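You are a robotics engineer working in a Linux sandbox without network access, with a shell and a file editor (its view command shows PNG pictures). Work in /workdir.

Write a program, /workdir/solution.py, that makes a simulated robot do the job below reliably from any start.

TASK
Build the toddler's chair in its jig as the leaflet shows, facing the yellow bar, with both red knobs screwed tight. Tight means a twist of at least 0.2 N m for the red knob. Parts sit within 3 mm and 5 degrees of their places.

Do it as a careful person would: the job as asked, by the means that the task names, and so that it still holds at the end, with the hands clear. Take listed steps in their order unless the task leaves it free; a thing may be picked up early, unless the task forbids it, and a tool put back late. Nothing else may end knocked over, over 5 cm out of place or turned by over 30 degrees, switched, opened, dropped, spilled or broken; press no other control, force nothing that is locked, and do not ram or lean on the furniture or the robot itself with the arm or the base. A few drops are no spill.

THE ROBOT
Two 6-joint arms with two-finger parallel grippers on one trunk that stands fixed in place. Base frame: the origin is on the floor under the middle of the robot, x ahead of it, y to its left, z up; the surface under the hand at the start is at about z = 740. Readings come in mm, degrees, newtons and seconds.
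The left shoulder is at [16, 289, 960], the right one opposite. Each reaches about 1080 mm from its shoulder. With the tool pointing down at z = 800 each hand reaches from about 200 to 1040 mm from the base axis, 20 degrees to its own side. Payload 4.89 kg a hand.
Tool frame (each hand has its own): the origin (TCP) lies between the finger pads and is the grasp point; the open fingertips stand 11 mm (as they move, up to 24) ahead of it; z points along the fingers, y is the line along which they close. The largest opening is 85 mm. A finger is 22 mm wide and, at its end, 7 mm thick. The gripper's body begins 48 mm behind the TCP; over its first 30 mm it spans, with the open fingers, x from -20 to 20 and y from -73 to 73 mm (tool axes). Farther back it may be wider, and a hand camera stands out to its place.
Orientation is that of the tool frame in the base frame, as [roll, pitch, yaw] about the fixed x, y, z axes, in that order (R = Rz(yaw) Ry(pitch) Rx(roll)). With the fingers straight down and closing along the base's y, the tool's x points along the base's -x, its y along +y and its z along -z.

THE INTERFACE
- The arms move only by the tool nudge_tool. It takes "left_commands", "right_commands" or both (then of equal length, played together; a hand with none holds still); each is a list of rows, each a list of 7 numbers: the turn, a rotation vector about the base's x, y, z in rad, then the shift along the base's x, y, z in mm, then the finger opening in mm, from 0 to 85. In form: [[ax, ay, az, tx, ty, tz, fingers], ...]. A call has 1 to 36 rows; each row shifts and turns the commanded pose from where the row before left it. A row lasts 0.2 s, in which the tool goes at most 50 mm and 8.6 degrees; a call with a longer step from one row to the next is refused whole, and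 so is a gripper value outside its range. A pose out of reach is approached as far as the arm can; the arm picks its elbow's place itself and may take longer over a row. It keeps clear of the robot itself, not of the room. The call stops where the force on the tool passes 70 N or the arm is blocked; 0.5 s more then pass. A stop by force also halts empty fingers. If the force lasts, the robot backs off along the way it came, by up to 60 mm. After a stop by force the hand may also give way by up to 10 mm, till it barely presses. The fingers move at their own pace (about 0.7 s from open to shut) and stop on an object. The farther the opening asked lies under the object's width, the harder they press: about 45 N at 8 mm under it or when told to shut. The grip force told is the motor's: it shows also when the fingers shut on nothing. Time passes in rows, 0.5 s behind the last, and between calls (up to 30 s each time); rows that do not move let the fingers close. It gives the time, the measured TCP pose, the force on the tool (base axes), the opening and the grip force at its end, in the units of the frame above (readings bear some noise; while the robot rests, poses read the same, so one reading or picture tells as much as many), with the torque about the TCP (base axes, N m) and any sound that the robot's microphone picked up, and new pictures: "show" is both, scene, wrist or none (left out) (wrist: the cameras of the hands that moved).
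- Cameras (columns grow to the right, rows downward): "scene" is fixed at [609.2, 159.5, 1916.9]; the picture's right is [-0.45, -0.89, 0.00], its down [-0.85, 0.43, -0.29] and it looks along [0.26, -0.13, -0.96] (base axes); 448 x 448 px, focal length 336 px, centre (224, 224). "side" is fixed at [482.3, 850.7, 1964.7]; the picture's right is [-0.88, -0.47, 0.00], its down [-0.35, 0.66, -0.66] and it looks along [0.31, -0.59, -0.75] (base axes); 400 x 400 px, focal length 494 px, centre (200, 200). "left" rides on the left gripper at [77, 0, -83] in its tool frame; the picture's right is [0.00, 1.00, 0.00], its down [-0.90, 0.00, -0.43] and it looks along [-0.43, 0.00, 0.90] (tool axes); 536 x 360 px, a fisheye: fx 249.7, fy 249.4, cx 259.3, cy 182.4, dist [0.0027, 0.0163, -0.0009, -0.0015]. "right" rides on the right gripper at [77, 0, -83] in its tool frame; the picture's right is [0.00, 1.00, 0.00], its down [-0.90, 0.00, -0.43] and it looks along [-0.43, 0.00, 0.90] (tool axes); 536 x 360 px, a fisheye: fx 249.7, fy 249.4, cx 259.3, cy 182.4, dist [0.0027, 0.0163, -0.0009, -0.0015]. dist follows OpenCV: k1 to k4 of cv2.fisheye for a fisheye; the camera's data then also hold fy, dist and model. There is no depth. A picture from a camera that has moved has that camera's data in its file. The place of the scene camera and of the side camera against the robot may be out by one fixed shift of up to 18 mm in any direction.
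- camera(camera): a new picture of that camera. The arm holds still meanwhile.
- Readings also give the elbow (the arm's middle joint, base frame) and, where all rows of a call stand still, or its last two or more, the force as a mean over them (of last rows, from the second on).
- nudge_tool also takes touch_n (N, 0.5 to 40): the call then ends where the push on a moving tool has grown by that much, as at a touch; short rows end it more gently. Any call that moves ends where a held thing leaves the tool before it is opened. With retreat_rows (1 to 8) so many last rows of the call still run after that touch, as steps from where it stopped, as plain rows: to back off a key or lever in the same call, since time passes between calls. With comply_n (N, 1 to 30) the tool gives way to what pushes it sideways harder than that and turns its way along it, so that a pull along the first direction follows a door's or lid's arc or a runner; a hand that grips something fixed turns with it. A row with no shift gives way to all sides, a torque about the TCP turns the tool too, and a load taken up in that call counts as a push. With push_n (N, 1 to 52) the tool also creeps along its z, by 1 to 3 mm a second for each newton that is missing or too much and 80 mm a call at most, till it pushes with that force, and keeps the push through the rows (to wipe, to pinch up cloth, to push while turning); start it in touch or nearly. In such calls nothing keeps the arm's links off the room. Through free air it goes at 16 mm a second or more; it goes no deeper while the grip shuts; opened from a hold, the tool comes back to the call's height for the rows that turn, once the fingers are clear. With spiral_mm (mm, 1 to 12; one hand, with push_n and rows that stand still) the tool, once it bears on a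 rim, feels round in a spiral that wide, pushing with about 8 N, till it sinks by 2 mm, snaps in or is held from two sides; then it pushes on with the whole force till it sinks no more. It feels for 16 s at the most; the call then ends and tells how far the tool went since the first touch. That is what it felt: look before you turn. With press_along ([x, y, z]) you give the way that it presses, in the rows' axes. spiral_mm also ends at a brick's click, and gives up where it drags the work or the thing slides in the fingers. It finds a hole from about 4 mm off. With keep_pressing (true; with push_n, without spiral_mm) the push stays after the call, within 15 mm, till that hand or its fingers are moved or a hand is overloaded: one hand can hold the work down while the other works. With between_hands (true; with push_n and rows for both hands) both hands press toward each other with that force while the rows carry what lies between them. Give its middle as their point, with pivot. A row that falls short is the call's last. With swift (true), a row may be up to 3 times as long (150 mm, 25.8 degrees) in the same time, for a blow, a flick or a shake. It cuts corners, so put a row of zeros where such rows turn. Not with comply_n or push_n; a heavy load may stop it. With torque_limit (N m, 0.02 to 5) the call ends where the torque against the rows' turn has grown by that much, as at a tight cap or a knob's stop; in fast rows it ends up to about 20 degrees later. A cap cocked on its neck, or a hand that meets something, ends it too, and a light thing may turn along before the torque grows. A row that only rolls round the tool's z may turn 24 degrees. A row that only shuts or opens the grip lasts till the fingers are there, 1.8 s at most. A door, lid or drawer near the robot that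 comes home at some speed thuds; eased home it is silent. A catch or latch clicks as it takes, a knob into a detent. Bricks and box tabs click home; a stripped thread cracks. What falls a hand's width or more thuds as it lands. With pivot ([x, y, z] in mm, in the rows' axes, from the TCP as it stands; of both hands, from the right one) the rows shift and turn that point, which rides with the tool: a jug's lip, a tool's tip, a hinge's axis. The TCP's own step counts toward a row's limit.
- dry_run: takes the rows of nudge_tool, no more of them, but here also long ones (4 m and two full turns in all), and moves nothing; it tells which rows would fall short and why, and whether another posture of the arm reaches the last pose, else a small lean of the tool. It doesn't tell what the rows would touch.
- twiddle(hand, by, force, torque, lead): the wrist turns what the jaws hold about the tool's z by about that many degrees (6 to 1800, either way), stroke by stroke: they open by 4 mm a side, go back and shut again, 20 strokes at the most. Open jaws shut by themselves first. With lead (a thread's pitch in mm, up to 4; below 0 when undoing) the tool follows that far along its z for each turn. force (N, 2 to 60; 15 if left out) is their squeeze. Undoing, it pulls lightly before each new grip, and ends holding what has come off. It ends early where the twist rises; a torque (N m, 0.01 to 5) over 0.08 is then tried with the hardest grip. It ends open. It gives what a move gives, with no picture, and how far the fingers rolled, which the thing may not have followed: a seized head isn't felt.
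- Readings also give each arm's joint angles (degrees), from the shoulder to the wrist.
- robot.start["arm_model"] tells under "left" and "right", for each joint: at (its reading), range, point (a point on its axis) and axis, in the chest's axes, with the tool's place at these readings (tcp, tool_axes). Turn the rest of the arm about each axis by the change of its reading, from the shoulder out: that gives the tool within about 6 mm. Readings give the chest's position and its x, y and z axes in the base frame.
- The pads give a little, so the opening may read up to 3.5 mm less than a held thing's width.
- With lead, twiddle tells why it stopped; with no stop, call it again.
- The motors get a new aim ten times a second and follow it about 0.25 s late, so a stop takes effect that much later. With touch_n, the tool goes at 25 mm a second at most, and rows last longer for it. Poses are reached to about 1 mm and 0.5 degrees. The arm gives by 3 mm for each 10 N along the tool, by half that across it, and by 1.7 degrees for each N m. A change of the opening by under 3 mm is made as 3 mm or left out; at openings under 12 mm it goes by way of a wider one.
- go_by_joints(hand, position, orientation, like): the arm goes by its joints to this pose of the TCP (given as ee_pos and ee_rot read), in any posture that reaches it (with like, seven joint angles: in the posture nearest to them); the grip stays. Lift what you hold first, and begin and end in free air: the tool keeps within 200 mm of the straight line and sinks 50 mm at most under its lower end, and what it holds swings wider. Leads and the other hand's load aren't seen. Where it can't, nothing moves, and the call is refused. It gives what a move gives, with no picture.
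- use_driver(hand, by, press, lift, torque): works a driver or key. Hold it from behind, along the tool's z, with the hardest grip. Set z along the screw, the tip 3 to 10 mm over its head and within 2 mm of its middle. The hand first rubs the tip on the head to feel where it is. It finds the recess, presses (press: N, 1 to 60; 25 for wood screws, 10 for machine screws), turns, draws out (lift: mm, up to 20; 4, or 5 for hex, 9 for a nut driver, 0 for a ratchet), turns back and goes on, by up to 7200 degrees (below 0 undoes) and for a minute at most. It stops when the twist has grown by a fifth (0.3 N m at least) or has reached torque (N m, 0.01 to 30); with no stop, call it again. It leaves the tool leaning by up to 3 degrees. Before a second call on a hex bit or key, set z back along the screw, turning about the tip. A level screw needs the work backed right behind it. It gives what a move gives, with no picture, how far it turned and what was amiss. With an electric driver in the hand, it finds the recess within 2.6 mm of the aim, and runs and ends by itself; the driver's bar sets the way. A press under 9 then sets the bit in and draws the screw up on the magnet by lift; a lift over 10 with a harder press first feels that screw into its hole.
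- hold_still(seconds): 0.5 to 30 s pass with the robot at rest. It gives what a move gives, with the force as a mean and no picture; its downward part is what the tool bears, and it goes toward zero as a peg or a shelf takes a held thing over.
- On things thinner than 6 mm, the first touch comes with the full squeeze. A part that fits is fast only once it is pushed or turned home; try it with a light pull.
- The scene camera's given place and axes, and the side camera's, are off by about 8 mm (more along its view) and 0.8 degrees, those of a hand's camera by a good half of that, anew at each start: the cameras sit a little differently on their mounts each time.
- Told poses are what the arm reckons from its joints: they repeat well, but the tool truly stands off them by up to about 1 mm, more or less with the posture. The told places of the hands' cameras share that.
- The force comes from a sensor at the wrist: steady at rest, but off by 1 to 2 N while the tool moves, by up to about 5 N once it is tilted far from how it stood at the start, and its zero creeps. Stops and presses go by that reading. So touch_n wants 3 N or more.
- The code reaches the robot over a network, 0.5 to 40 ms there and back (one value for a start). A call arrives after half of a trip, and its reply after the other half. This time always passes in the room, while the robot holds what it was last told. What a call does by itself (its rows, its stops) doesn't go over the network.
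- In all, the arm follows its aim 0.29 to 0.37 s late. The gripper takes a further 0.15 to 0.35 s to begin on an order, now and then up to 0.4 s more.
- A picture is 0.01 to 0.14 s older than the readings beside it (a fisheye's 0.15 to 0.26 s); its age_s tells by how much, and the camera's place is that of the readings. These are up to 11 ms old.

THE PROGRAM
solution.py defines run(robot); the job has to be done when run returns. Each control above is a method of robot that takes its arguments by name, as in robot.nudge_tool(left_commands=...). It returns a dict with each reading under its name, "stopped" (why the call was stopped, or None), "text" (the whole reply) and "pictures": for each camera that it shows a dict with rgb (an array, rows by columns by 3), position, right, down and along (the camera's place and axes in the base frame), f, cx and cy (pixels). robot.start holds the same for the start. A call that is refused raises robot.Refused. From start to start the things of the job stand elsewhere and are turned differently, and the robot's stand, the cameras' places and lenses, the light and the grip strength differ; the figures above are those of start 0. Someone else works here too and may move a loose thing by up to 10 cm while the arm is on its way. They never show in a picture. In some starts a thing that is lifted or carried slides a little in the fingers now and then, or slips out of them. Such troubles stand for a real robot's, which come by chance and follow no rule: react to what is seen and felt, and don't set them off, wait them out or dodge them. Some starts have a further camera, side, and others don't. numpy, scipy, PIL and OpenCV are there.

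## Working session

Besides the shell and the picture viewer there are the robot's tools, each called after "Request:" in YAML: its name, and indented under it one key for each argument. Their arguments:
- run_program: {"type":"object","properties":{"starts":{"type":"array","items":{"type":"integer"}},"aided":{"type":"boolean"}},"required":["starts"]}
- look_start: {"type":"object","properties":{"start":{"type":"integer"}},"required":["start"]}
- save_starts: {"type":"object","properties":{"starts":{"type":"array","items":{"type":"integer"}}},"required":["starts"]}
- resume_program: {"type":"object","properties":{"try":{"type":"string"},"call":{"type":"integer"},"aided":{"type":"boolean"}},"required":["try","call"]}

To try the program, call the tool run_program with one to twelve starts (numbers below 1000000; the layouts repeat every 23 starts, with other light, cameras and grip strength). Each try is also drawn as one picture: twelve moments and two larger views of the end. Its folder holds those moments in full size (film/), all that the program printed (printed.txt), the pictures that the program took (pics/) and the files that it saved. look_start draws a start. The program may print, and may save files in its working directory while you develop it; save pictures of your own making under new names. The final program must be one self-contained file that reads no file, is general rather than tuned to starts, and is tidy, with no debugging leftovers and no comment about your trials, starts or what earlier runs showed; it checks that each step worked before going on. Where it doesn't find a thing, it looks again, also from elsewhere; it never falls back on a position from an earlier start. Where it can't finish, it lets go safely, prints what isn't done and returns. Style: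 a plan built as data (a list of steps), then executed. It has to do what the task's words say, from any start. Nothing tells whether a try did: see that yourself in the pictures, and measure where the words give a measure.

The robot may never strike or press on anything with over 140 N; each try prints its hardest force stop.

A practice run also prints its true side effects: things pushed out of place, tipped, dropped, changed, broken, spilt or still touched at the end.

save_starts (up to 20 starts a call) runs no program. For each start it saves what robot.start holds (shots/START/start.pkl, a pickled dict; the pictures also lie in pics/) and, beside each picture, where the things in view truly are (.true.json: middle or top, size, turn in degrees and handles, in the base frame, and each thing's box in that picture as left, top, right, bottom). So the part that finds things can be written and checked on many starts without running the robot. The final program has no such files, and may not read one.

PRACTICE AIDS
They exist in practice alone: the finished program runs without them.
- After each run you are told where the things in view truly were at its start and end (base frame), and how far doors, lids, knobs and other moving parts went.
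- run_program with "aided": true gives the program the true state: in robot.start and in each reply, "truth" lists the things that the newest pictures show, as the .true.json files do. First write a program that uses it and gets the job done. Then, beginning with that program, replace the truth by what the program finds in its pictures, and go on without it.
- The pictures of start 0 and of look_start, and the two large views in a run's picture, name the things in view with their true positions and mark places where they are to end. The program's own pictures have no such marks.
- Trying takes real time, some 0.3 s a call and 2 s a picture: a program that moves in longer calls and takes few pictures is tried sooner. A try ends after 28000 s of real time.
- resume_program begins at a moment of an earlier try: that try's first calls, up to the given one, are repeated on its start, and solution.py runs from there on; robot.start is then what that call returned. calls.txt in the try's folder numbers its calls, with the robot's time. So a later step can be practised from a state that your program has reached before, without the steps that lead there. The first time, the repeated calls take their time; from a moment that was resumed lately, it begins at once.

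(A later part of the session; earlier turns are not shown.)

Request:
run_program:
  starts: [600,601,602,603,604,605,606,607,608,609,610,611]

```text
start 600: the program ran to its end; ended at 1852 s after 918 calls; force stops 0; side effects: none; picture: runs/045_start600/film.png
truly, at the start (base frame, mm): turned chair leg middle [844.0, -68.0, 823.0], turned -90.0 degrees; turned chair leg middle [844.0, -134.0, 823.0], turned -90.0 degrees; turned chair leg middle [844.0, -200.0, 823.0], turned -90.0 degrees; turned chair leg middle [844.0, -266.0, 823.0], turned -90.0 degrees; bored side stretcher middle [655.0, -133.0, 748.0], turned 88.0 degrees; bored side stretcher middle [724.0, -185.0, 748.0], turned -92.0 degrees; notched cross stretcher middle [1051.0, 385.0, 748.0], turned -87.0 degrees; bored chair seat middle [790.0, 390.0, 770.0], turned -90.0 degrees; square back post middle [916.0, -68.0, 852.0], turned -90.0 degrees; square back post middle [916.0, -134.0, 852.0], turned -90.0 degrees; round back spindle middle [916.0, -205.0, 837.0], turned -90.0 degrees; round back spindle middle [916.0, -267.0, 837.0], turned -90.0 degrees; round back spindle middle [916.0, -329.0, 837.0], turned -90.0 degrees; thick top rail middle [958.0, 414.0, 757.0], turned -79.0 degrees; red knob middle [860.0, -311.0, 774.0], turned -89.0 degrees; red knob middle [809.0, -333.0, 774.0], turned -94.0 degrees
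truly, at the end (base frame, mm): turned chair leg middle [870.0, 185.0, 821.0], turned -100.0 degrees; turned chair leg middle [870.0, 15.0, 821.0], turned -98.0 degrees; turned chair leg middle [730.0, 185.0, 821.0], turned -102.0 degrees; turned chair leg middle [730.0, 15.0, 821.0], turned -101.0 degrees; bored side stretcher middle [800.0, 185.0, 804.0], turned 0.0 degrees; bored side stretcher middle [800.0, 15.0, 804.0], turned -180.0 degrees; notched cross stretcher middle [800.0, 100.0, 804.0], turned -90.0 degrees; bored chair seat middle [810.0, 100.0, 888.0], turned -90.0 degrees; square back post middle [901.0, 196.0, 986.0], turned -92.0 degrees; square back post middle [901.0, 4.0, 986.0], turned -92.0 degrees; round back spindle middle [901.0, 52.0, 971.0], turned -75.0 degrees; round back spindle middle [901.0, 100.0, 971.0], turned -75.0 degrees; round back spindle middle [901.0, 148.0, 971.0], turned -91.0 degrees; thick top rail middle [901.0, 100.0, 1063.0], turned -90.0 degrees; red knob middle [901.0, 196.0, 1092.0], turned -123.0 degrees; red knob middle [901.0, 4.0, 1092.0], turned -127.0 degrees
The chair is built.

start 601: the program ran to its end; ended at 1194 s after 446 calls; force stops 0; side effects: chair cross on the floor; picture: runs/045_start601/film.png
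truly, at the start (base frame, mm): turned chair leg middle [844.0, -118.0, 823.0], turned -90.0 degrees; turned chair leg middle [844.0, -184.0, 823.0], turned -90.0 degrees; turned chair leg middle [844.0, -250.0, 823.0], turned -90.0 degrees; turned chair leg middle [844.0, -316.0, 823.0], turned -90.0 degrees; bored side stretcher middle [645.0, -287.0, 748.0], turned 105.0 degrees; bored side stretcher middle [727.0, -233.0, 748.0], turned -88.0 degrees; notched cross stretcher middle [1040.0, 367.0, 748.0], turned -93.0 degrees; bored chair seat middle [790.0, 340.0, 770.0], turned -90.0 degrees; square back post middle [916.0, -118.0, 852.0], turned -90.0 degrees; square back post middle [916.0, -184.0, 852.0], turned -90.0 degrees; round back spindle middle [916.0, -255.0, 837.0], turned -90.0 degrees; round back spindle middle [916.0, -317.0, 837.0], turned -90.0 degrees; round back spindle middle [916.0, -379.0, 837.0], turned -90.0 degrees; thick top rail middle [948.0, 297.0, 757.0], turned -99.0 degrees; red knob middle [844.0, -382.0, 774.0], turned -90.0 degrees; red knob middle [784.0, -382.0, 774.0], turned -90.0 degrees
truly, at the end (base frame, mm): turned chair leg middle [870.0, 135.0, 821.0], turned -90.0 degrees; turned chair leg middle [870.0, -35.0, 821.0], turned -87.0 degrees; turned chair leg middle [730.0, -35.0, 821.0], turned -95.0 degrees; turned chair leg middle [730.0, 135.0, 821.0], turned -90.0 degrees; bored side stretcher middle [800.0, 135.0, 804.0], turned 180.0 degrees; bored side stretcher middle [800.0, -34.0, 804.0], turned 0.0 degrees; notched cross stretcher middle [591.0, -33.0, 8.0], turned 96.0 degrees; bored chair seat middle [790.0, 340.0, 770.0], turned -90.0 degrees; square back post middle [916.0, -118.0, 852.0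], turned -90.0 degrees; square back post middle [916.0, -184.0, 852.0], turned -90.0 degrees; round back spindle middle [916.0, -255.0, 837.0], turned -90.0 degrees; round back spindle middle [916.0, -317.0, 837.0], turned -90.0 degrees; round back spindle middle [916.0, -379.0, 837.0], turned -90.0 degrees; thick top rail middle [966.0, 457.0, 757.0], turned -60.0 degrees; red knob middle [844.0, -382.0, 774.0], turned -90.0 degrees; red knob middle [784.0, -382.0, 774.0], turned -90.0 degrees
fit a cross: the part slipped out of the fingers
fit a cross: no cross can be had
fit a cross: no cross can be had
fit a cross: no cross can be had
fit a cross: no cross can be had
fit a cross: no cross can be had
Not done: fitting a cross, fitting a seat, fitting a spindle, fitting a spindle, fitting a spindle, fitting a post, fitting a post, fitting a rail, fitting a knob, fitting a knob, tightening a knob, tightening a knob

start 602: the program ran to its end; ended at 3165 s after 1631 calls; force stops 0; side effects: none; picture: runs/045_start602/film.png
truly, at the start (base frame, mm): turned chair leg middle [844.0, -118.0, 823.0], turned -90.0 degrees; turned chair leg middle [844.0, -184.0, 823.0], turned -90.0 degrees; turned chair leg middle [844.0, -250.0, 823.0], turned -90.0 degrees; turned chair leg middle [844.0, -316.0, 823.0], turned -90.0 degrees; bored side stretcher middle [646.0, 61.0, 748.0], turned 93.0 degrees; bored side stretcher middle [696.0, -213.0, 748.0], turned -61.0 degrees; notched cross stretcher middle [1031.0, 398.0, 748.0], turned 98.0 degrees; bored chair seat middle [790.0, 340.0, 770.0], turned -90.0 degrees; square back post middle [916.0, -118.0, 852.0], turned -90.0 degrees; square back post middle [916.0, -184.0, 852.0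], turned -90.0 degrees; round back spindle middle [916.0, -255.0, 837.0], turned -90.0 degrees; round back spindle middle [916.0, -317.0, 837.0], turned -90.0 degrees; round back spindle middle [916.0, -379.0, 837.0], turned -90.0 degrees; thick top rail middle [1046.0, 18.0, 757.0], turned 173.0 degrees; red knob middle [865.0, -364.0, 774.0], turned -91.0 degrees; red knob middle [807.0, -390.0, 774.0], turned -79.0 degrees
truly, at the end (base frame, mm): turned chair leg middle [870.0, 135.0, 821.0], turned -96.0 degrees; turned chair leg middle [870.0, -35.0, 821.0], turned -101.0 degrees; turned chair leg middle [730.0, -35.0, 821.0], turned -86.0 degrees; turned chair leg middle [730.0, 135.0, 821.0], turned -95.0 degrees; bored side stretcher middle [800.0, 135.0, 804.0], turned 0.0 degrees; bored side stretcher middle [800.0, -35.0, 804.0], turned 0.0 degrees; notched cross stretcher middle [800.0, 50.0, 804.0], turned 90.0 degrees; bored chair seat middle [810.0, 50.0, 888.0], turned -90.0 degrees; square back post middle [901.0, 146.0, 986.0], turned -92.0 degrees; square back post middle [901.0, -46.0, 986.0], turned -93.0 degrees; round back spindle middle [901.0, 2.0, 971.0], turned -70.0 degrees; round back spindle middle [901.0, 50.0, 971.0], turned -75.0 degrees; round back spindle middle [901.0, 98.0, 971.0], turned -91.0 degrees; thick top rail middle [901.0, 50.0, 1063.0], turned 90.0 degrees; red knob middle [901.0, -46.0, 1092.0], turned -128.0 degrees; red knob middle [901.0, 146.0, 1092.0], turned -104.0 degrees
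lay out the bars: the part slipped out of the fingers
fit a side: the part slipped out of the fingers
fit a cross: the part slipped out of the fingers
The chair is built.

start 603: the program ran to its end; ended at 2261 s after 1288 calls; force stops 0; side effects: none; picture: runs/045_start603/film.png
truly, at the start (base frame, mm): turned chair leg middle [844.0, -118.0, 823.0], turned -90.0 degrees; turned chair leg middle [844.0, -184.0, 823.0], turned -90.0 degrees; turned chair leg middle [844.0, -250.0, 823.0], turned -90.0 degrees; turned chair leg middle [844.0, -316.0, 823.0], turned -90.0 degrees; bored side stretcher middle [647.0, -404.0, 748.0], turned 92.0 degrees; bored side stretcher middle [713.0, -165.0, 748.0], turned -140.0 degrees; notched cross stretcher middle [981.0, 384.0, 748.0], turned -107.0 degrees; bored chair seat middle [790.0, 340.0, 770.0], turned -90.0 degrees; square back post middle [916.0, -118.0, 852.0], turned -90.0 degrees; square back post middle [916.0, -184.0, 852.0], turned -90.0 degrees; round back spindle middle [916.0, -255.0, 837.0], turned -90.0 degrees; round back spindle middle [916.0, -317.0, 837.0], turned -90.0 degrees; round back spindle middle [916.0, -379.0, 837.0], turned -90.0 degrees; thick top rail middle [919.0, 180.0, 757.0], turned 171.0 degrees; red knob middle [827.0, -386.0, 774.0], turned -94.0 degrees; red knob middle [874.0, -365.0, 774.0], turned -93.0 degrees
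truly, at the end (base frame, mm): turned chair leg middle [870.0, 135.0, 821.0], turned -91.0 degrees; turned chair leg middle [870.0, -35.0, 821.0], turned -95.0 degrees; turned chair leg middle [730.0, -35.0, 821.0], turned -101.0 degrees; turned chair leg middle [730.0, 135.0, 821.0], turned -101.0 degrees; bored side stretcher middle [800.0, -35.0, 804.0], turned -180.0 degrees; bored side stretcher middle [800.0, 135.0, 804.0], turned 180.0 degrees; notched cross stretcher middle [800.0, 50.0, 804.0], turned -90.0 degrees; bored chair seat middle [810.0, 50.0, 888.0], turned -90.0 degrees; square back post middle [901.0, 146.0, 986.0], turned -92.0 degrees; square back post middle [901.0, -46.0, 986.0], turned -92.0 degrees; round back spindle middle [901.0, 2.0, 971.0], turned -77.0 degrees; round back spindle middle [901.0, 50.0, 971.0], turned -76.0 degrees; round back spindle middle [901.0, 98.0, 971.0], turned -90.0 degrees; thick top rail middle [901.0, 50.0, 1063.0], turned 90.0 degrees; red knob middle [901.0, 146.0, 1092.0], turned -113.0 degrees; red knob middle [901.0, -46.0, 1092.0], turned -134.0 degrees
The chair is built.

start 604: the program ran to its end; ended at 1836 s after 910 calls; force stops 0; side effects: none; picture: runs/045_start604/film.png
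truly, at the start (base frame, mm): turned chair leg middle [844.0, -18.0, 823.0], turned -90.0 degrees; turned chair leg middle [844.0, -84.0, 823.0], turned -90.0 degrees; turned chair leg middle [844.0, -150.0, 823.0], turned -90.0 degrees; turned chair leg middle [844.0, -216.0, 823.0], turned -90.0 degrees; bored side stretcher middle [714.0, -295.0, 748.0], turned -40.0 degrees; bored side stretcher middle [669.0, -85.0, 748.0], turned -178.0 degrees; notched cross stretcher middle [941.0, 419.0, 748.0], turned 96.0 degrees; bored chair seat middle [790.0, 440.0, 770.0], turned -90.0 degrees; square back post middle [916.0, -18.0, 852.0], turned -90.0 degrees; square back post middle [916.0, -84.0, 852.0], turned -90.0 degrees; round back spindle middle [916.0, -155.0, 837.0], turned -90.0 degrees; round back spindle middle [916.0, -217.0, 837.0], turned -90.0 degrees; round back spindle middle [916.0, -279.0, 837.0], turned -90.0 degrees; thick top rail middle [1051.0, 69.0, 757.0], turned 144.0 degrees; red knob middle [869.0, -268.0, 774.0], turned -79.0 degrees; red knob middle [797.0, -296.0, 774.0], turned -88.0 degrees
truly, at the end (base frame, mm): turned chair leg middle [870.0, 235.0, 821.0], turned -94.0 degrees; turned chair leg middle [870.0, 65.0, 821.0], turned -92.0 degrees; turned chair leg middle [730.0, 235.0, 821.0], turned -82.0 degrees; turned chair leg middle [730.0, 65.0, 821.0], turned -95.0 degrees; bored side stretcher middle [800.0, 65.0, 804.0], turned 0.0 degrees; bored side stretcher middle [800.0, 235.0, 804.0], turned 180.0 degrees; notched cross stretcher middle [800.0, 150.0, 804.0], turned 90.0 degrees; bored chair seat middle [810.0, 150.0, 888.0], turned -90.0 degrees; square back post middle [901.0, 54.0, 986.0], turned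 -92.0 degrees; square back post middle [901.0, 246.0, 986.0], turned -92.0 degrees; round back spindle middle [901.0, 102.0, 971.0], turned -76.0 degrees; round back spindle middle [901.0, 150.0, 971.0], turned -76.0 degrees; round back spindle middle [901.0, 198.0, 971.0], turned -90.0 degrees; thick top rail middle [901.0, 150.0, 1063.0], turned 90.0 degrees; red knob middle [901.0, 54.0, 1092.0], turned -111.0 degrees; red knob middle [901.0, 246.0, 1092.0], turned -128.0 degrees
lay out the bars: the rail is not where it was
The chair is built.

start 605: the program ran to its end; ended at 2011 s after 984 calls; force stops 0; side effects: none; picture: runs/045_start605/film.png
truly, at the start (base frame, mm): turned chair leg middle [844.0, -118.0, 823.0], turned -90.0 degrees; turned chair leg middle [844.0, -184.0, 823.0], turned -90.0 degrees; turned chair leg middle [844.0, -250.0, 823.0], turned -90.0 degrees; turned chair leg middle [844.0, -316.0, 823.0], turned -90.0 degrees; bored side stretcher middle [667.0, -120.0, 748.0], turned 114.0 degrees; bored side stretcher middle [682.0, -481.0, 748.0], turned 147.0 degrees; notched cross stretcher middle [1024.0, 404.0, 748.0], turned 103.0 degrees; bored chair seat middle [790.0, 340.0, 770.0], turned -90.0 degrees; square back post middle [916.0, -118.0, 852.0], turned -90.0 degrees; square back post middle [916.0, -184.0, 852.0], turned -90.0 degrees; round back spindle middle [916.0, -255.0, 837.0], turned -90.0 degrees; round back spindle middle [916.0, -317.0, 837.0], turned -90.0 degrees; round back spindle middle [916.0, -379.0, 837.0], turned -90.0 degrees; thick top rail middle [935.0, 312.0, 757.0], turned -91.0 degrees; red knob middle [844.0, -382.0, 774.0], turned -90.0 degrees; red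 knob middle [798.0, -390.0, 774.0], turned -94.0 degrees
truly, at the end (base frame, mm): turned chair leg middle [870.0, 135.0, 821.0], turned -80.0 degrees; turned chair leg middle [870.0, -35.0, 821.0], turned -81.0 degrees; turned chair leg middle [730.0, -35.0, 821.0], turned -80.0 degrees; turned chair leg middle [730.0, 135.0, 821.0], turned -101.0 degrees; bored side stretcher middle [800.0, 135.0, 804.0], turned 180.0 degrees; bored side stretcher middle [800.0, -35.0, 804.0], turned -180.0 degrees; notched cross stretcher middle [800.0, 50.0, 804.0], turned 90.0 degrees; bored chair seat middle [810.0, 50.0, 888.0], turned -90.0 degrees; square back post middle [901.0, 146.0, 986.0], turned 178.0 degrees; square back post middle [901.0, -46.0, 986.0], turned -92.0 degrees; round back spindle middle [901.0, 2.0, 971.0], turned -76.0 degrees; round back spindle middle [901.0, 50.0, 971.0], turned -75.0 degrees; round back spindle middle [901.0, 98.0, 971.0], turned -90.0 degrees; thick top rail middle [901.0, 50.0, 1063.0], turned -90.0 degrees; red knob middle [901.0, -46.0, 1092.0], turned -133.0 degrees; red knob middle [901.0, 146.0, 1092.0], turned -120.0 degrees
fit a post: the part slipped out of the fingers
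The chair is built.

start 606: the program ran to its end; ended at 1749 s after 846 calls; force stops 0; side effects: none; picture: runs/045_start606/film.png
truly, at the start (base frame, mm): turned chair leg middle [844.0, -118.0, 823.0], turned -90.0 degrees; turned chair leg middle [844.0, -184.0, 823.0], turned -90.0 degrees; turned chair leg middle [844.0, -250.0, 823.0], turned -90.0 degrees; turned chair leg middle [844.0, -316.0, 823.0], turned -90.0 degrees; bored side stretcher middle [685.0, -321.0, 748.0], turned -95.0 degrees; bored side stretcher middle [689.0, -139.0, 748.0], turned -43.0 degrees; notched cross stretcher middle [1001.0, 429.0, 748.0], turned -109.0 degrees; bored chair seat middle [790.0, 340.0, 770.0], turned -90.0 degrees; square back post middle [916.0, -118.0, 852.0], turned -90.0 degrees; square back post middle [916.0, -184.0, 852.0], turned -90.0 degrees; round back spindle middle [916.0, -255.0, 837.0], turned -90.0 degrees; round back spindle middle [916.0, -317.0, 837.0], turned -90.0 degrees; round back spindle middle [916.0, -379.0, 837.0], turned -90.0 degrees; thick top rail middle [1061.0, 66.0, 757.0], turned 146.0 degrees; red knob middle [844.0, -382.0, 774.0], turned -90.0 degrees; red knob middle [798.0, -392.0, 774.0], turned -85.0 degrees
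truly, at the end (base frame, mm): turned chair leg middle [870.0, 135.0, 821.0], turned -83.0 degrees; turned chair leg middle [870.0, -35.0, 821.0], turned -85.0 degrees; turned chair leg middle [730.0, -35.0, 821.0], turned -96.0 degrees; turned chair leg middle [730.0, 135.0, 821.0], turned -87.0 degrees; bored side stretcher middle [800.0, -35.0, 804.0], turned 180.0 degrees; bored side stretcher middle [800.0, 135.0, 804.0], turned 0.0 degrees; notched cross stretcher middle [800.0, 50.0, 804.0], turned -90.0 degrees; bored chair seat middle [810.0, 50.0, 888.0], turned -90.0 degrees; square back post middle [901.0, 146.0, 986.0], turned -92.0 degrees; square back post middle [901.0, -46.0, 986.0], turned -92.0 degrees; round back spindle middle [901.0, 2.0, 971.0], turned -75.0 degrees; round back spindle middle [901.0, 50.0, 971.0], turned -75.0 degrees; round back spindle middle [901.0, 98.0, 971.0], turned -90.0 degrees; thick top rail middle [901.0, 50.0, 1063.0], turned 90.0 degrees; red knob middle [901.0, -46.0, 1092.0], turned -134.0 degrees; red knob middle [901.0, 146.0, 1092.0], turned -116.0 degrees
The chair is built.

start 607: the program ran to its end; ended at 2197 s after 1166 calls; force stops 0; side effects: none; picture: runs/045_start607/film.png
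truly, at the start (base frame, mm): turned chair leg middle [844.0, -168.0, 823.0], turned -90.0 degrees; turned chair leg middle [844.0, -234.0, 823.0], turned -90.0 degrees; turned chair leg middle [844.0, -300.0, 823.0], turned -90.0 degrees; turned chair leg middle [844.0, -366.0, 823.0], turned -90.0 degrees; bored side stretcher middle [703.0, -534.0, 748.0], turned 9.0 degrees; bored side stretcher middle [736.0, -275.0, 748.0], turned -102.0 degrees; notched cross stretcher middle [975.0, 58.0, 748.0], turned 70.0 degrees; bored chair seat middle [790.0, 290.0, 770.0], turned -90.0 degrees; square back post middle [916.0, -168.0, 852.0], turned -90.0 degrees; square back post middle [916.0, -234.0, 852.0], turned -90.0 degrees; round back spindle middle [916.0, -305.0, 837.0], turned -90.0 degrees; round back spindle middle [916.0, -367.0, 837.0], turned -90.0 degrees; round back spindle middle [916.0, -429.0, 837.0], turned -90.0 degrees; thick top rail middle [966.0, 307.0, 757.0], turned -85.0 degrees; red knob middle [843.0, -433.0, 774.0], turned -95.0 degrees; red knob middle [784.0, -432.0, 774.0], turned -90.0 degrees
truly, at the end (base frame, mm): turned chair leg middle [870.0, 85.0, 821.0], turned -95.0 degrees; turned chair leg middle [730.0, -85.0, 821.0], turned -101.0 degrees; turned chair leg middle [730.0, 85.0, 821.0], turned -101.0 degrees; turned chair leg middle [870.0, -85.0, 821.0], turned -89.0 degrees; bored side stretcher middle [800.0, 85.0, 804.0], turned 0.0 degrees; bored side stretcher middle [800.0, -85.0, 804.0], turned -180.0 degrees; notched cross stretcher middle [800.0, 0.0, 804.0], turned 90.0 degrees; bored chair seat middle [810.0, 0.0, 888.0], turned -90.0 degrees; square back post middle [901.0, -96.0, 987.0], turned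 -92.0 degrees; square back post middle [901.0, 96.0, 986.0], turned -92.0 degrees; round back spindle middle [901.0, -48.0, 971.0], turned -74.0 degrees; round back spindle middle [901.0, 0.0, 971.0], turned -76.0 degrees; round back spindle middle [901.0, 48.0, 971.0], turned -90.0 degrees; thick top rail middle [901.0, 0.0, 1063.0], turned -90.0 degrees; red knob middle [901.0, 96.0, 1092.0], turned -134.0 degrees; red knob middle [901.0, -96.0, 1092.0], turned -130.0 degrees
fit a side: the part slipped out of the fingers
The chair is built.

start 608: the program ran to its end; ended at 2005 s after 965 calls; force stops 0; side effects: none; picture: runs/045_start608/film.png
truly, at the start (base frame, mm): turned chair leg middle [844.0, -168.0, 823.0], turned -90.0 degrees; turned chair leg middle [844.0, -234.0, 823.0], turned -90.0 degrees; turned chair leg middle [844.0, -300.0, 823.0], turned -90.0 degrees; turned chair leg middle [844.0, -366.0, 823.0], turned -90.0 degrees; bored side stretcher middle [646.0, -105.0, 748.0], turned 78.0 degrees; bored side stretcher middle [1031.0, -370.0, 748.0], turned -117.0 degrees; notched cross stretcher middle [1006.0, 237.0, 748.0], turned -90.0 degrees; bored chair seat middle [790.0, 290.0, 770.0], turned -90.0 degrees; square back post middle [916.0, -168.0, 852.0], turned -90.0 degrees; square back post middle [916.0, -234.0, 852.0], turned -90.0 degrees; round back spindle middle [916.0, -305.0, 837.0], turned -90.0 degrees; round back spindle middle [916.0, -367.0, 837.0], turned -90.0 degrees; round back spindle middle [916.0, -429.0, 837.0], turned -90.0 degrees; thick top rail middle [945.0, 340.0, 757.0], turned -97.0 degrees; red knob middle [850.0, -417.0, 774.0], turned -86.0 degrees; red knob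 middle [802.0, -441.0, 774.0], turned -86.0 degrees
truly, at the end (base frame, mm): turned chair leg middle [870.0, 85.0, 821.0], turned -81.0 degrees; turned chair leg middle [730.0, -85.0, 821.0], turned -103.0 degrees; turned chair leg middle [730.0, 85.0, 821.0], turned -101.0 degrees; turned chair leg middle [870.0, -85.0, 821.0], turned -98.0 degrees; bored side stretcher middle [800.0, 85.0, 804.0], turned 0.0 degrees; bored side stretcher middle [800.0, -85.0, 804.0], turned 180.0 degrees; notched cross stretcher middle [800.0, 0.0, 804.0], turned -90.0 degrees; bored chair seat middle [810.0, 0.0, 888.0], turned -90.0 degrees; square back post middle [901.0, -96.0, 986.0], turned -92.0 degrees; square back post middle [901.0, 96.0, 986.0], turned -92.0 degrees; round back spindle middle [901.0, -48.0, 971.0], turned -75.0 degrees; round back spindle middle [901.0, 0.0, 971.0], turned -75.0 degrees; round back spindle middle [901.0, 48.0, 971.0], turned -90.0 degrees; thick top rail middle [901.0, 0.0, 1063.0], turned -90.0 degrees; red knob middle [901.0, -96.0, 1092.0], turned -120.0 degrees; red knob middle [901.0, 96.0, 1092.0], turned -124.0 degrees
The chair is built.

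start 609: the program ran to its end; ended at 2479 s after 1334 calls; force stops 0; side effects: none; picture: runs/045_start609/film.png
truly, at the start (base frame, mm): turned chair leg middle [844.0, -168.0, 823.0], turned -90.0 degrees; turned chair leg middle [844.0, -234.0, 823.0], turned -90.0 degrees; turned chair leg middle [844.0, -300.0, 823.0], turned -90.0 degrees; turned chair leg middle [844.0, -366.0, 823.0], turned -90.0 degrees; bored side stretcher middle [703.0, -321.0, 748.0], turned 129.0 degrees; bored side stretcher middle [633.0, -85.0, 748.0], turned 101.0 degrees; notched cross stretcher middle [1046.0, -35.0, 748.0], turned -21.0 degrees; bored chair seat middle [790.0, 290.0, 770.0], turned -90.0 degrees; square back post middle [916.0, -168.0, 852.0], turned -90.0 degrees; square back post middle [916.0, -234.0, 852.0], turned -90.0 degrees; round back spindle middle [916.0, -305.0, 837.0], turned -90.0 degrees; round back spindle middle [916.0, -367.0, 837.0], turned -90.0 degrees; round back spindle middle [916.0, -429.0, 837.0], turned -90.0 degrees; thick top rail middle [961.0, 354.0, 757.0], turned -87.0 degrees; red knob middle [874.0, -444.0, 774.0], turned -92.0 degrees; red knob middle [784.0, -432.0, 774.0], turned -90.0 degrees
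truly, at the end (base frame, mm): turned chair leg middle [870.0, 85.0, 821.0], turned -90.0 degrees; turned chair leg middle [730.0, -85.0, 821.0], turned -80.0 degrees; turned chair leg middle [730.0, 85.0, 821.0], turned -91.0 degrees; turned chair leg middle [870.0, -85.0, 821.0], turned -96.0 degrees; bored side stretcher middle [800.0, -85.0, 804.0], turned -180.0 degrees; bored side stretcher middle [800.0, 85.0, 804.0], turned 180.0 degrees; notched cross stretcher middle [800.0, 0.0, 804.0], turned -90.0 degrees; bored chair seat middle [810.0, 0.0, 888.0], turned -90.0 degrees; square back post middle [901.0, -96.0, 986.0], turned -92.0 degrees; square back post middle [901.0, 96.0, 986.0], turned -92.0 degrees; round back spindle middle [901.0, -48.0, 971.0], turned -76.0 degrees; round back spindle middle [901.0, 0.0, 971.0], turned -75.0 degrees; round back spindle middle [901.0, 48.0, 971.0], turned -90.0 degrees; thick top rail middle [901.0, 0.0, 1063.0], turned -90.0 degrees; red knob middle [901.0, -96.0, 1092.0], turned -127.0 degrees; red knob middle [901.0, 96.0, 1092.0], turned -124.0 degrees
lay out the bars: the cross is not where it was
fit a side: the side is not where it was
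The chair is built.

start 610: the program ran to its end; ended at 2047 s after 737 calls; force stops 0; side effects: none; picture: runs/045_start610/film.png
truly, at the start (base frame, mm): turned chair leg middle [844.0, -118.0, 823.0], turned -90.0 degrees; turned chair leg middle [844.0, -184.0, 823.0], turned -90.0 degrees; turned chair leg middle [844.0, -250.0, 823.0], turned -90.0 degrees; turned chair leg middle [844.0, -316.0, 823.0], turned -90.0 degrees; bored side stretcher middle [650.0, -195.0, 748.0], turned -79.0 degrees; bored side stretcher middle [1038.0, -142.0, 748.0], turned 179.0 degrees; notched cross stretcher middle [935.0, 439.0, 748.0], turned -88.0 degrees; bored chair seat middle [790.0, 340.0, 770.0], turned -90.0 degrees; square back post middle [916.0, -118.0, 852.0], turned -90.0 degrees; square back post middle [916.0, -184.0, 852.0], turned -90.0 degrees; round back spindle middle [916.0, -255.0, 837.0], turned -90.0 degrees; round back spindle middle [916.0, -317.0, 837.0], turned -90.0 degrees; round back spindle middle [916.0, -379.0, 837.0], turned -90.0 degrees; thick top rail middle [1048.0, 51.0, 757.0], turned -104.0 degrees; red knob middle [854.0, -370.0, 774.0], turned -88.0 degrees; red knob middle [791.0, -396.0, 774.0], turned -83.0 degrees
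truly, at the end (base frame, mm): turned chair leg middle [870.0, 135.0, 821.0], turned -90.0 degrees; turned chair leg middle [870.0, -35.0, 821.0], turned -91.0 degrees; turned chair leg middle [730.0, -35.0, 821.0], turned -90.0 degrees; turned chair leg middle [730.0, 135.0, 821.0], turned -90.0 degrees; bored side stretcher middle [800.0, 135.0, 804.0], turned 0.0 degrees; bored side stretcher middle [800.0, -35.0, 804.0], turned 180.0 degrees; notched cross stretcher middle [800.0, 50.0, 804.0], turned -90.0 degrees; bored chair seat middle [810.0, 50.0, 888.0], turned -90.0 degrees; square back post middle [900.0, 145.0, 986.0], turned -90.0 degrees; square back post middle [900.0, -46.0, 986.0], turned -90.0 degrees; round back spindle middle [900.0, 2.0, 971.0], turned -75.0 degrees; round back spindle middle [900.0, 50.0, 971.0], turned -75.0 degrees; round back spindle middle [901.0, 98.0, 971.0], turned -90.0 degrees; thick top rail middle [1111.0, 91.0, 757.0], turned -106.0 degrees; red knob middle [854.0, -370.0, 774.0], turned -88.0 degrees; red knob middle [791.0, -396.0, 774.0], turned -83.0 degrees
look over the table: the seat was not found
look over the table: the seat was not found
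fit a side: the part slipped out of the fingers
fit a rail: no rail can be had
fit a rail: no rail can be had
fit a rail: no rail can be had
fit a rail: no rail can be had
fit a rail: no rail can be had
fit a rail: no rail can be had
Not done: fitting a rail, fitting a knob, fitting a knob, tightening a knob, tightening a knob

start 611: the program ran to its end; ended at 2595 s after 1179 calls; force stops 0; side effects: none; picture: runs/045_start611/film.png
truly, at the start (base frame, mm): turned chair leg middle [844.0, -118.0, 823.0], turned -90.0 degrees; turned chair leg middle [844.0, -184.0, 823.0], turned -90.0 degrees; turned chair leg middle [844.0, -250.0, 823.0], turned -90.0 degrees; turned chair leg middle [844.0, -316.0, 823.0], turned -90.0 degrees; bored side stretcher middle [628.0, -139.0, 748.0], turned -67.0 degrees; bored side stretcher middle [696.0, -306.0, 748.0], turned -160.0 degrees; notched cross stretcher middle [1006.0, 451.0, 748.0], turned -109.0 degrees; bored chair seat middle [790.0, 340.0, 770.0], turned -90.0 degrees; square back post middle [916.0, -118.0, 852.0], turned -90.0 degrees; square back post middle [916.0, -184.0, 852.0], turned -90.0 degrees; round back spindle middle [916.0, -255.0, 837.0], turned -90.0 degrees; round back spindle middle [916.0, -317.0, 837.0], turned -90.0 degrees; round back spindle middle [916.0, -379.0, 837.0], turned -90.0 degrees; thick top rail middle [1010.0, 38.0, 757.0], turned -113.0 degrees; red knob middle [853.0, -369.0, 774.0], turned -107.0 degrees; red knob middle [784.0, -382.0, 774.0], turned -90.0 degrees
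truly, at the end (base frame, mm): turned chair leg middle [870.0, 131.0, 821.0], turned -94.0 degrees; turned chair leg middle [870.0, -37.0, 821.0], turned -101.0 degrees; turned chair leg middle [730.0, -36.0, 821.0], turned -101.0 degrees; turned chair leg middle [730.0, 133.0, 821.0], turned -78.0 degrees; bored side stretcher middle [800.0, 133.0, 805.0], turned -1.0 degrees; bored side stretcher middle [800.0, -37.0, 804.0], turned 180.0 degrees; notched cross stretcher middle [800.0, 48.0, 805.0], turned -90.0 degrees; bored chair seat middle [833.0, 182.0, 837.0], turned -1.0 degrees; square back post middle [805.0, 411.0, 773.0], turned -18.0 degrees; square back post middle [985.0, 347.0, 757.0], turned -18.0 degrees; round back spindle middle [884.0, 303.0, 800.0], turned 4.0 degrees; round back spindle middle [885.0, 345.0, 760.0], turned -33.0 degrees; round back spindle middle [841.0, 347.0, 770.0], turned -23.0 degrees; thick top rail middle [920.0, 454.0, 761.0], turned -18.0 degrees; red knob middle [837.0, 512.0, 767.0], turned -15.0 degrees; red knob middle [1020.0, 453.0, 754.0], turned -18.0 degrees
fit a knob: the knob is not where it was
fit a knob: the knob does not go in
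tighten a knob: the part slipped out of the fingers
look over the table: something was heard to fall
tighten a knob: the fingers missed the knob
tighten a knob: the fingers missed the knob
tighten a knob: the fingers missed the knob
fit a knob: no knob can be had
fit a knob: no knob can be had
fit a knob: no knob can be had
fit a knob: no knob can be had
fit a knob: no knob can be had
fit a knob: no knob can be had
Not done: fitting a knob, tightening a knob, tightening a knob
```

```bash
cd /workdir; grep -n hold_still runs/045_start611/calls.txt | awk -F'[: ]' '{printf "%s:%s ", $1,$3}' | cut -c1-1800; echo; grep -n hold_still runs/045_start610/calls.txt; ls runs/045_start611/pics | grep png | tail -230 | sed 's/.png//;s/_left/l/;s/_right/r/' | tr '\n' ' '; cat t/tp.py; grep -n "def dragging" -A32 src/g_plan.py
```

```text
1:3.5 420:1020.5 507:1211.0 676:1590.6 677:1591.6 678:1592.6 679:1593.6 681:1595.9 682:1596.9 683:1597.9 684:1598.9 695:1618.2 696:1619.2 697:1620.2 698:1621.3 700:1623.5 701:1624.5 702:1625.5 703:1626.6 714:1644.2 715:1645.2 716:1646.3 717:1647.3 719:1649.5 720:1650.5 721:1651.6 722:1652.6 730:1665.3 731:1666.3 732:1667.3 733:1668.3 735:1670.6 736:1671.6 737:1672.6 738:1673.6 746:1685.2 747:1686.2 748:1687.2 749:1688.2 751:1690.5 752:1691.5 753:1692.5 754:1693.5 764:1710.4 780:1741.1 820:1809.5 862:1883.8 904:1957.8 952:2071.5 997:2176.7 1042:2278.9 1087:2384.3 1132:2485.9 1178:2591.2 1179:2594.7 

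1:1 3.5 s hold_still
26:26 54.5 s hold_still
49:49 99.0 s hold_still
262:262 721.1 s hold_still
618:618 1677.1 s hold_still
644:644 1759.8 s hold_still
667:667 1830.4 s hold_still
690:690 1901.3 s hold_still
713:713 1972.9 s hold_still
736:736 2043.3 s hold_still
737:737 2046.8 s hold_still
1216r 1218r 1220r 1223l 1225l 1227l 1229l 1232l 1235r 1237r 1239r 1241r 1243r 127l 128r 133l 134r 137l 138r 142r 144r 152l 153r 158l 159r 162l 163r 170l 172l 181l 182r 188l 189r 192l 193r 200r 202r 211l 212r 215l 216r 221l 222r 225l 226r 233l 235l 245l 246r 253l 254r 257l 258r 263l 265l 282l 283r 285l 286r 290l 291r 294l 295r 302r 304r 314l 315r 317l 318r 322l 323r 326l 327r 331r 333r 342l 343r 348l 349r 352l 353r 356r 358r 368l 369r 373l 374r 377l 378r 383l 385l 395l 396r 400l 401r 404l 405r 410r 413r 421l 422r 426l 427r 430l 431r 436l 439l 448l 449r 454l 455r 459l 460r 466r 468r 473l 475l 477l 479l 481l 485r 487r 489r 491r 493r 497r 499r 507l 508r 511l 512r 519l 520r 521l 522r 528l 529r 530l 531r 535l 536r 544l 545r 546l 547r 553l 554r 555l 556r 568r 572l 574l 576l 578l 580l 583r 585r 587r 589r 591r 596l 598l 607l 608r 612l 613r 616l 617r 623r 625r 634l 635r 639l 640r 643l 644r 650l 827l 829l 831l 833l 835l 838r 842l 844l 846l 848l 850l 854r 856r 858r 860r 862r 866l 885l 887l 889l 891l 893l 896r 898r 900r 902r 904r 909l 928l 930l 932l 934l 936l 939r 941r 943r 945r 947r 951l 971l 973l 975l 977l 979l 982r 984r 986r 988r 990r 993l 995l 997l 999l import sys,glob
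from PIL import Image,ImageDraw
from dev import tile
run,a,b=sys.argv[1],int(sys.argv[2]),int(sys.argv[3]); sc=float(sys.argv[4]) if len(sys.argv)>4 else 0.75
fs=sorted((int(f.split('/')[-1].split('_')[0]),f) for f in glob.glob(f'runs/{run}/pics/*.png'))
ims=[]
for n,f in fs:
    if a<=n<=b:
        im=Image.open(f).convert('RGB').rotate(180); im=im.resize((int(im.width*sc),int(im.height*sc))); ImageDraw.Draw(im).text((3,3),f.split('/')[-1],fill=(255,0,255)); ims.append(im)
tile(ims,int(1620//ims[0].width))
351:def dragging(part, things, goal, rise):
352-    """A hand, the pose in which it presses on a lying part, and a shift to where the part can be taken; or None."""
353-    others, table, options = without(things, part), first(things, "table"), []
354-    if part.kind == "knob" or is_pinned(part, others):
355-        return None
356-    obstacles, (poses, costs) = Solids([(thing, thing.pose) for thing in without(others, table)]), presses(part)
357-    rooms = [Room(hand, others) for hand in HANDS]
358-    starts = [np.min([room.clearances(moved(poses, up * UP), 0, spare=3) for up in (0, 20, 40)], 0) > 3
359-              for room in rooms]
360-    margin = 35 if part.kind == "seat" else 60
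361-    low, high = table.shape.skin.min(0) + margin, table.shape.skin.max(0) - margin
362-    for distance, azimuth in itertools.product((30, 60, 100, 150, 200, 260), range(0, 360, 20)):
363-        by = apply(turn("z", azimuth), (distance, 0, 0))
364-        there, middle = Thing(part.kind, moved(part.pose, by)), pivot_of(part)[:3, 3] + by
365-        gaps = obstacles.clearances(part.shape.body, moved(line(part.pose, there.pose, 6), 2 * UP), 5)
366-        would_roll = SYMMETRY[part.kind] > 4 and abs(part.pose[:3, 2] @ by) < 0.96 * distance
367-        if would_roll or ((middle < low) | (middle > high))[:2].any() or gaps.min() < gaps[0] - 2 or gaps[-1] < 5:
368-            continue
369-        taking = easiest(there, others) or Transfers(there, others).to_place(goal, rise)
370-        for room, usable in zip(rooms, map(np.flatnonzero, starts)) if taking else ():
371-            for share in np.linspace(1, 0, 2 + distance // 20):
372-                usable = usable[room.clearances(moved(poses[usable], share * by), 0, spare=3) > 3]
373-            options += [(taking.score - costs[k] - distance / 150, room.hand, poses[k], by) for k in usable]
374-        if any(score > 1 - distance / 100 for score, *_ in options):
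375-            break
376-    return max(options, key=lambda option: option[0])[1:] if options else None
```

View /workdir/runs/045_start611/film.png

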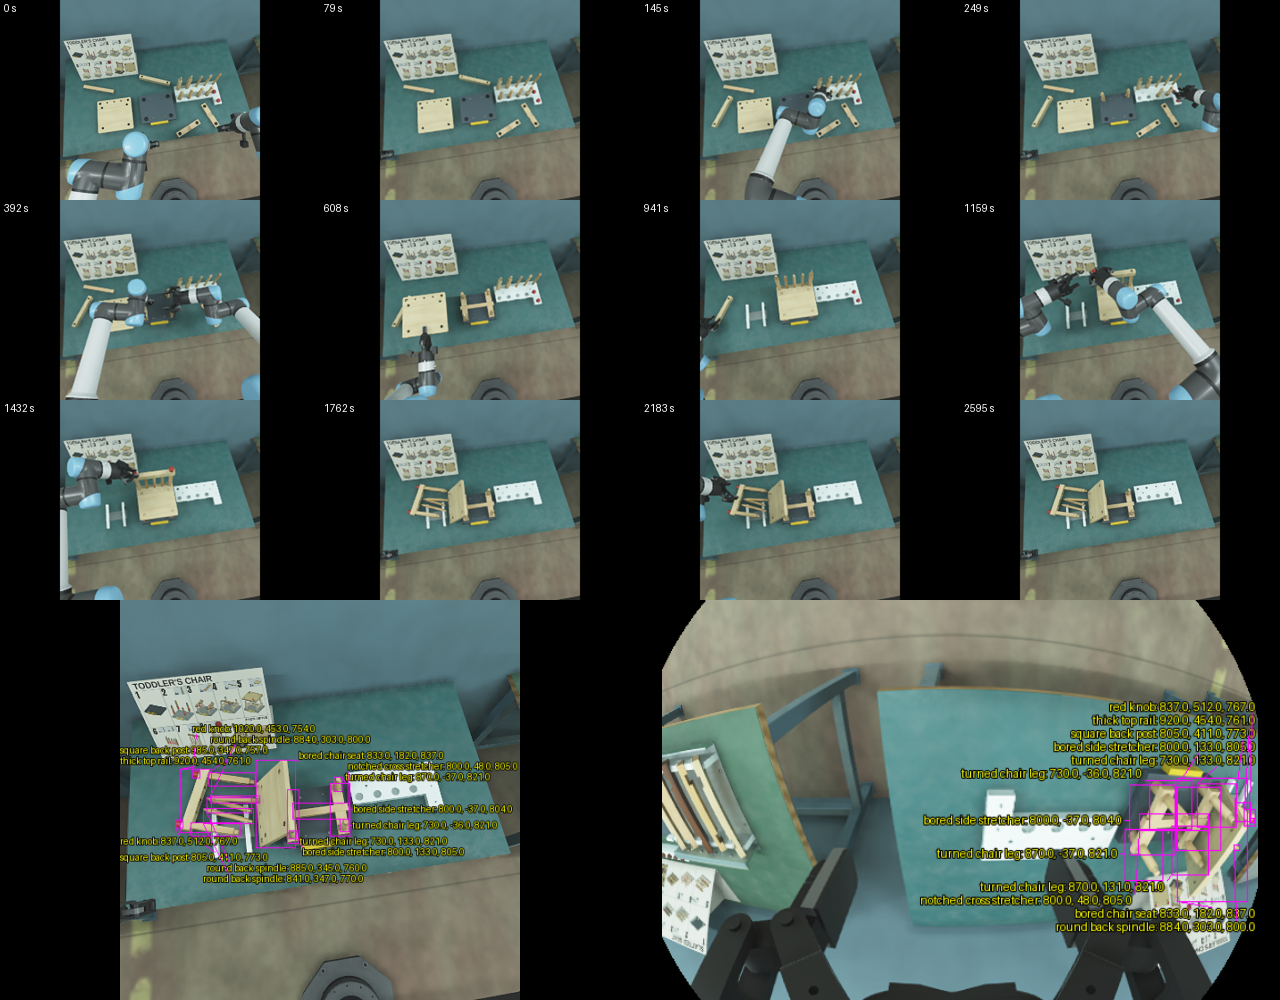

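View /workdir/runs/045_start610/film.png

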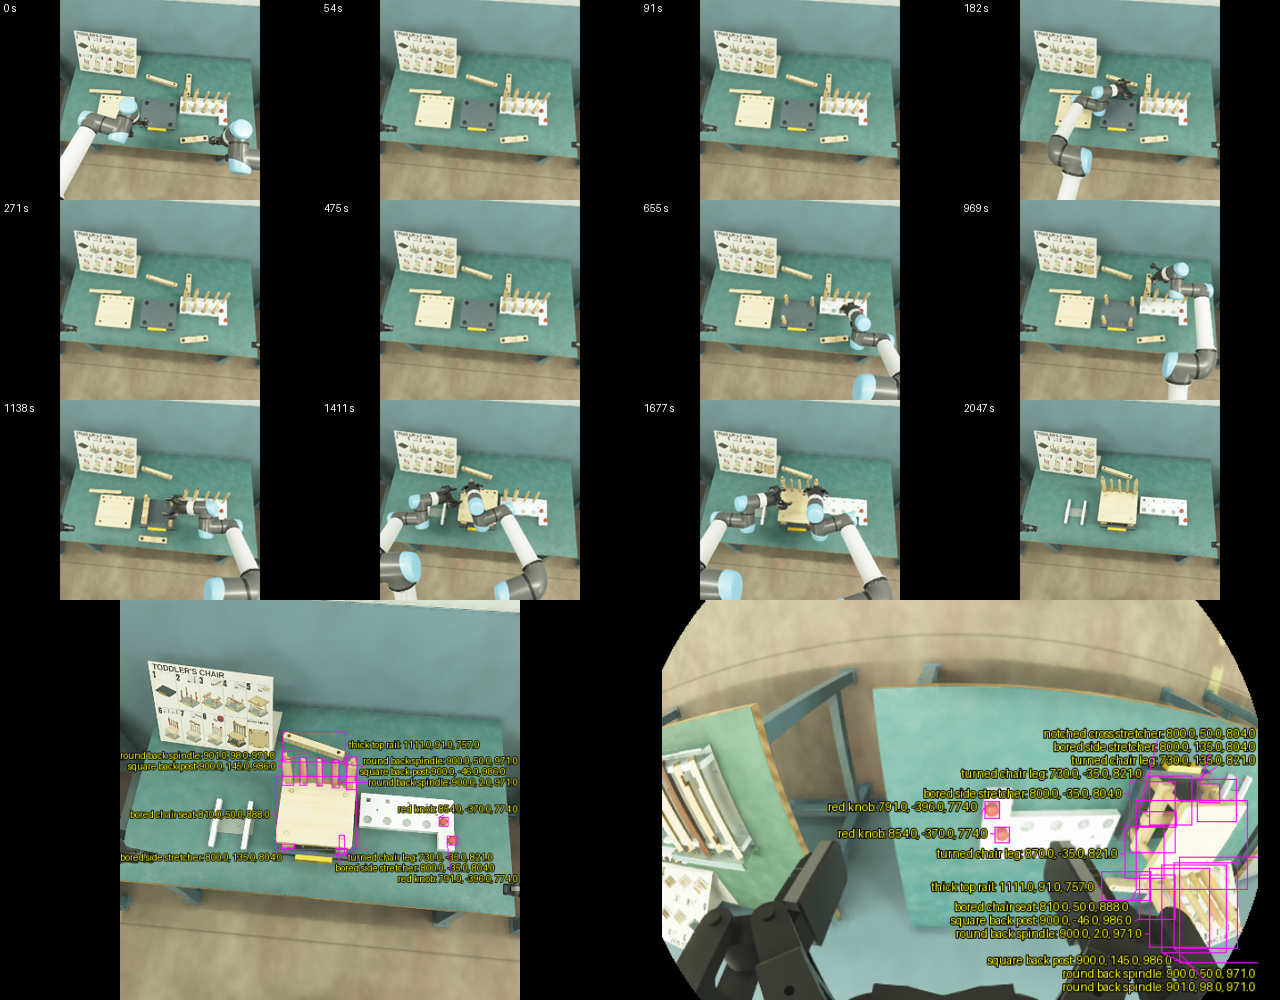

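```bash
cd /workdir && sed -n 752,782p runs/045_start611/calls.txt | tr '\n' ';'; echo; sed -n 40,101p src/h_cell.py; sed -n 68,112p runs/045_start610/calls.txt | tr '\n' ';'; echo; ls runs/045_start610/pics | grep png | sort -n | sed -n 28,62p | tr '\n' ' '; grep -n FARTHEST src/*.py; ./py t/tp.py 045_start610 70 110 0.6; cp v/a.png v/b.png; ./py t/tp.py 045_start611 640 840 0.75
```

```text
752 1691.5 s hold_still;753 1692.5 s hold_still;754 1693.5 s hold_still;755 1696.4 s nudge_tool;756 1697.6 s nudge_tool;757 1698.9 s nudge_tool;758 1700.2 s nudge_tool;759 1701.5 s nudge_tool;760 1702.9 s nudge_tool;761 1704.2 s nudge_tool;762 1705.5 s nudge_tool;763 1706.9 s nudge_tool;764 1710.4 s hold_still;765 1714.8 s nudge_tool;766 1716.6 s nudge_tool;767 1718.7 s nudge_tool;768 1718.7 s camera;769 1722.4 s nudge_tool;770 1722.4 s camera;771 1725.3 s nudge_tool;772 1725.3 s camera;773 1727.6 s nudge_tool;774 1727.6 s camera;775 1730.8 s nudge_tool;776 1730.8 s camera;777 1735.3 s nudge_tool;778 1737.5 s nudge_tool;779 1737.5 s camera;780 1741.1 s hold_still;781 1743.4 s nudge_tool;782 1745.5 s nudge_tool;
            rows = [[*rotation_between(a, b).tolist(), *(b - a)[:3, 3].tolist(), float(self.openings[hand])]
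                    for a, b in zip([self.aims[hand], *chunk], chunk)]
            try:
                self.reply = self.listen(self.robot.nudge_tool(**{hand + "_commands": rows}, **options))
            except self.robot.Refused as refusal:
                raise Mishap(f"a move was refused: {refusal}") from refusal
            distance, angle = gap_between(self.tool(hand), chunk[-1])
            stopped = self.reply["stopped"] or (distance > 12 or angle > 5) and "the arm fell short"
            self.aims[hand] = self.tool(hand) if stopped else chunk[-1]
            if stopped and "left the tool" in stopped:
                raise Mishap("the part slipped out of the fingers")
            if stopped:
                return stopped
        return None

    def settle(self, hand):
        """Count further moves from where the tool truly stands; it has to be in free air."""
        self.aims[hand] = self.tool(hand)

    def glide(self, hand, goal, pace=1.0):
        """Go straight to the goal through free air, starting and ending gently."""
        distance, angle = gap_between(self.aims[hand], goal)
        count = 1 + math.ceil(max(distance / 30, angle / 5.3) / pace)
        shares = (1 - np.cos(np.linspace(0, math.pi, count + 1)[1:])) / 2
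        stopped = self.play(hand, between(self.aims[hand], goal, [*shares, 1]))
        if stopped:
            raise Mishap(stopped)
        self.settle(hand)

    def follow(self, hand, poses):
        """Go slowly to the first of the poses, and on through the others."""
        self.glide(hand, poses[0], 0.4)
        stopped = self.play(hand, [*poses[1:], poses[-1]])
        if stopped:
            raise Mishap(stopped)

    def feel(self, hand, goal, force, step=1.0):
        """Go slowly towards the goal till a touch of that force; returns how far before the goal that came."""
        touched = self.play(hand, line(self.aims[hand], goal, step, 1.0)[1:], touch_n=force)
        return gap_between(self.tool(hand), goal)[0] if touched else 0.0

    def wait(self):
        """Let all that is falling or rolling come to rest."""
        self.reply, self.heard_a_fall = self.robot.hold_still(seconds=3), False

    def grip(self, hand, opening):
        if opening != self.openings[hand]:
            self.openings[hand] = opening
            self.play(hand, [self.aims[hand]])

    def arms(self, tools):
        return [thing for hand in HANDS for thing in arm_at(hand, tools[hand], self.gap(hand))]

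    def look(self, *hands):
        """Views of this moment by the cameras of these hands."""
        tools, offsets = {hand: self.tool(hand) for hand in HANDS}, {hand: Offset() for hand in HANDS}
        for hand in hands:
            picture = self.listen(self.robot.camera(camera=hand))["pictures"][hand]
            self.last_views[hand] = View(picture, hand, self.cameras[hand], tools, offsets, self.arms(tools))
        if self.heard_a_fall:
            raise Mishap("something was heard to fall")
        return [self.last_views[hand] for hand in hands]
68 129.7 s camera;69 132.7 s nudge_tool;70 132.7 s camera;71 137.0 s nudge_tool;72 173.0 s nudge_tool;73 173.0 s camera;74 177.5 s nudge_tool;75 182.1 s nudge_tool;76 182.2 s camera;77 184.2 s nudge_tool;78 184.2 s camera;79 189.9 s nudge_tool;80 196.9 s nudge_tool;81 196.9 s camera;82 200.4 s nudge_tool;83 200.4 s camera;84 205.4 s nudge_tool;85 210.3 s nudge_tool;86 210.3 s camera;87 216.9 s nudge_tool;88 222.6 s nudge_tool;89 222.6 s camera;90 229.8 s nudge_tool;91 229.8 s camera;92 233.5 s nudge_tool;93 233.5 s camera;94 238.2 s nudge_tool;95 244.2 s nudge_tool;96 244.2 s camera;97 251.5 s nudge_tool;98 251.5 s camera;99 256.9 s nudge_tool;100 264.2 s nudge_tool;101 264.2 s camera;102 271.4 s nudge_tool;103 279.0 s nudge_tool;104 279.0 s camera;105 285.9 s nudge_tool;106 285.9 s camera;107 291.6 s nudge_tool;108 291.6 s camera;109 296.8 s nudge_tool;110 307.4 s nudge_tool;111 307.4 s camera;112 310.0 s nudge_tool;
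073_left.png 076_left.png 080_right.png 082_right.png 085_right.png 087_right.png 089_right.png 094_left.png 098_left.png 100_left.png 104_left.png 106_left.png 110_left.png 114_left.png 116_left.png 118_left.png 122_left.png 125_left.png 128_left.png 132_right.png 135_right.png 137_right.png 141_right.png 144_right.png 146_right.png 150_left.png 152_left.png 154_left.png 156_left.png 159_left.png 162_right.png 164_right.png 166_right.png 168_right.png 171_right.png src/e_search.py:7:CELL, VOXEL, FARTHEST = 3.0, 7.0, 1170.0
src/e_search.py:121:    return thing.kind not in KIT or pivot_of(thing)[0, 3] < FARTHEST and inside.any(0).mean() < 0.6
```

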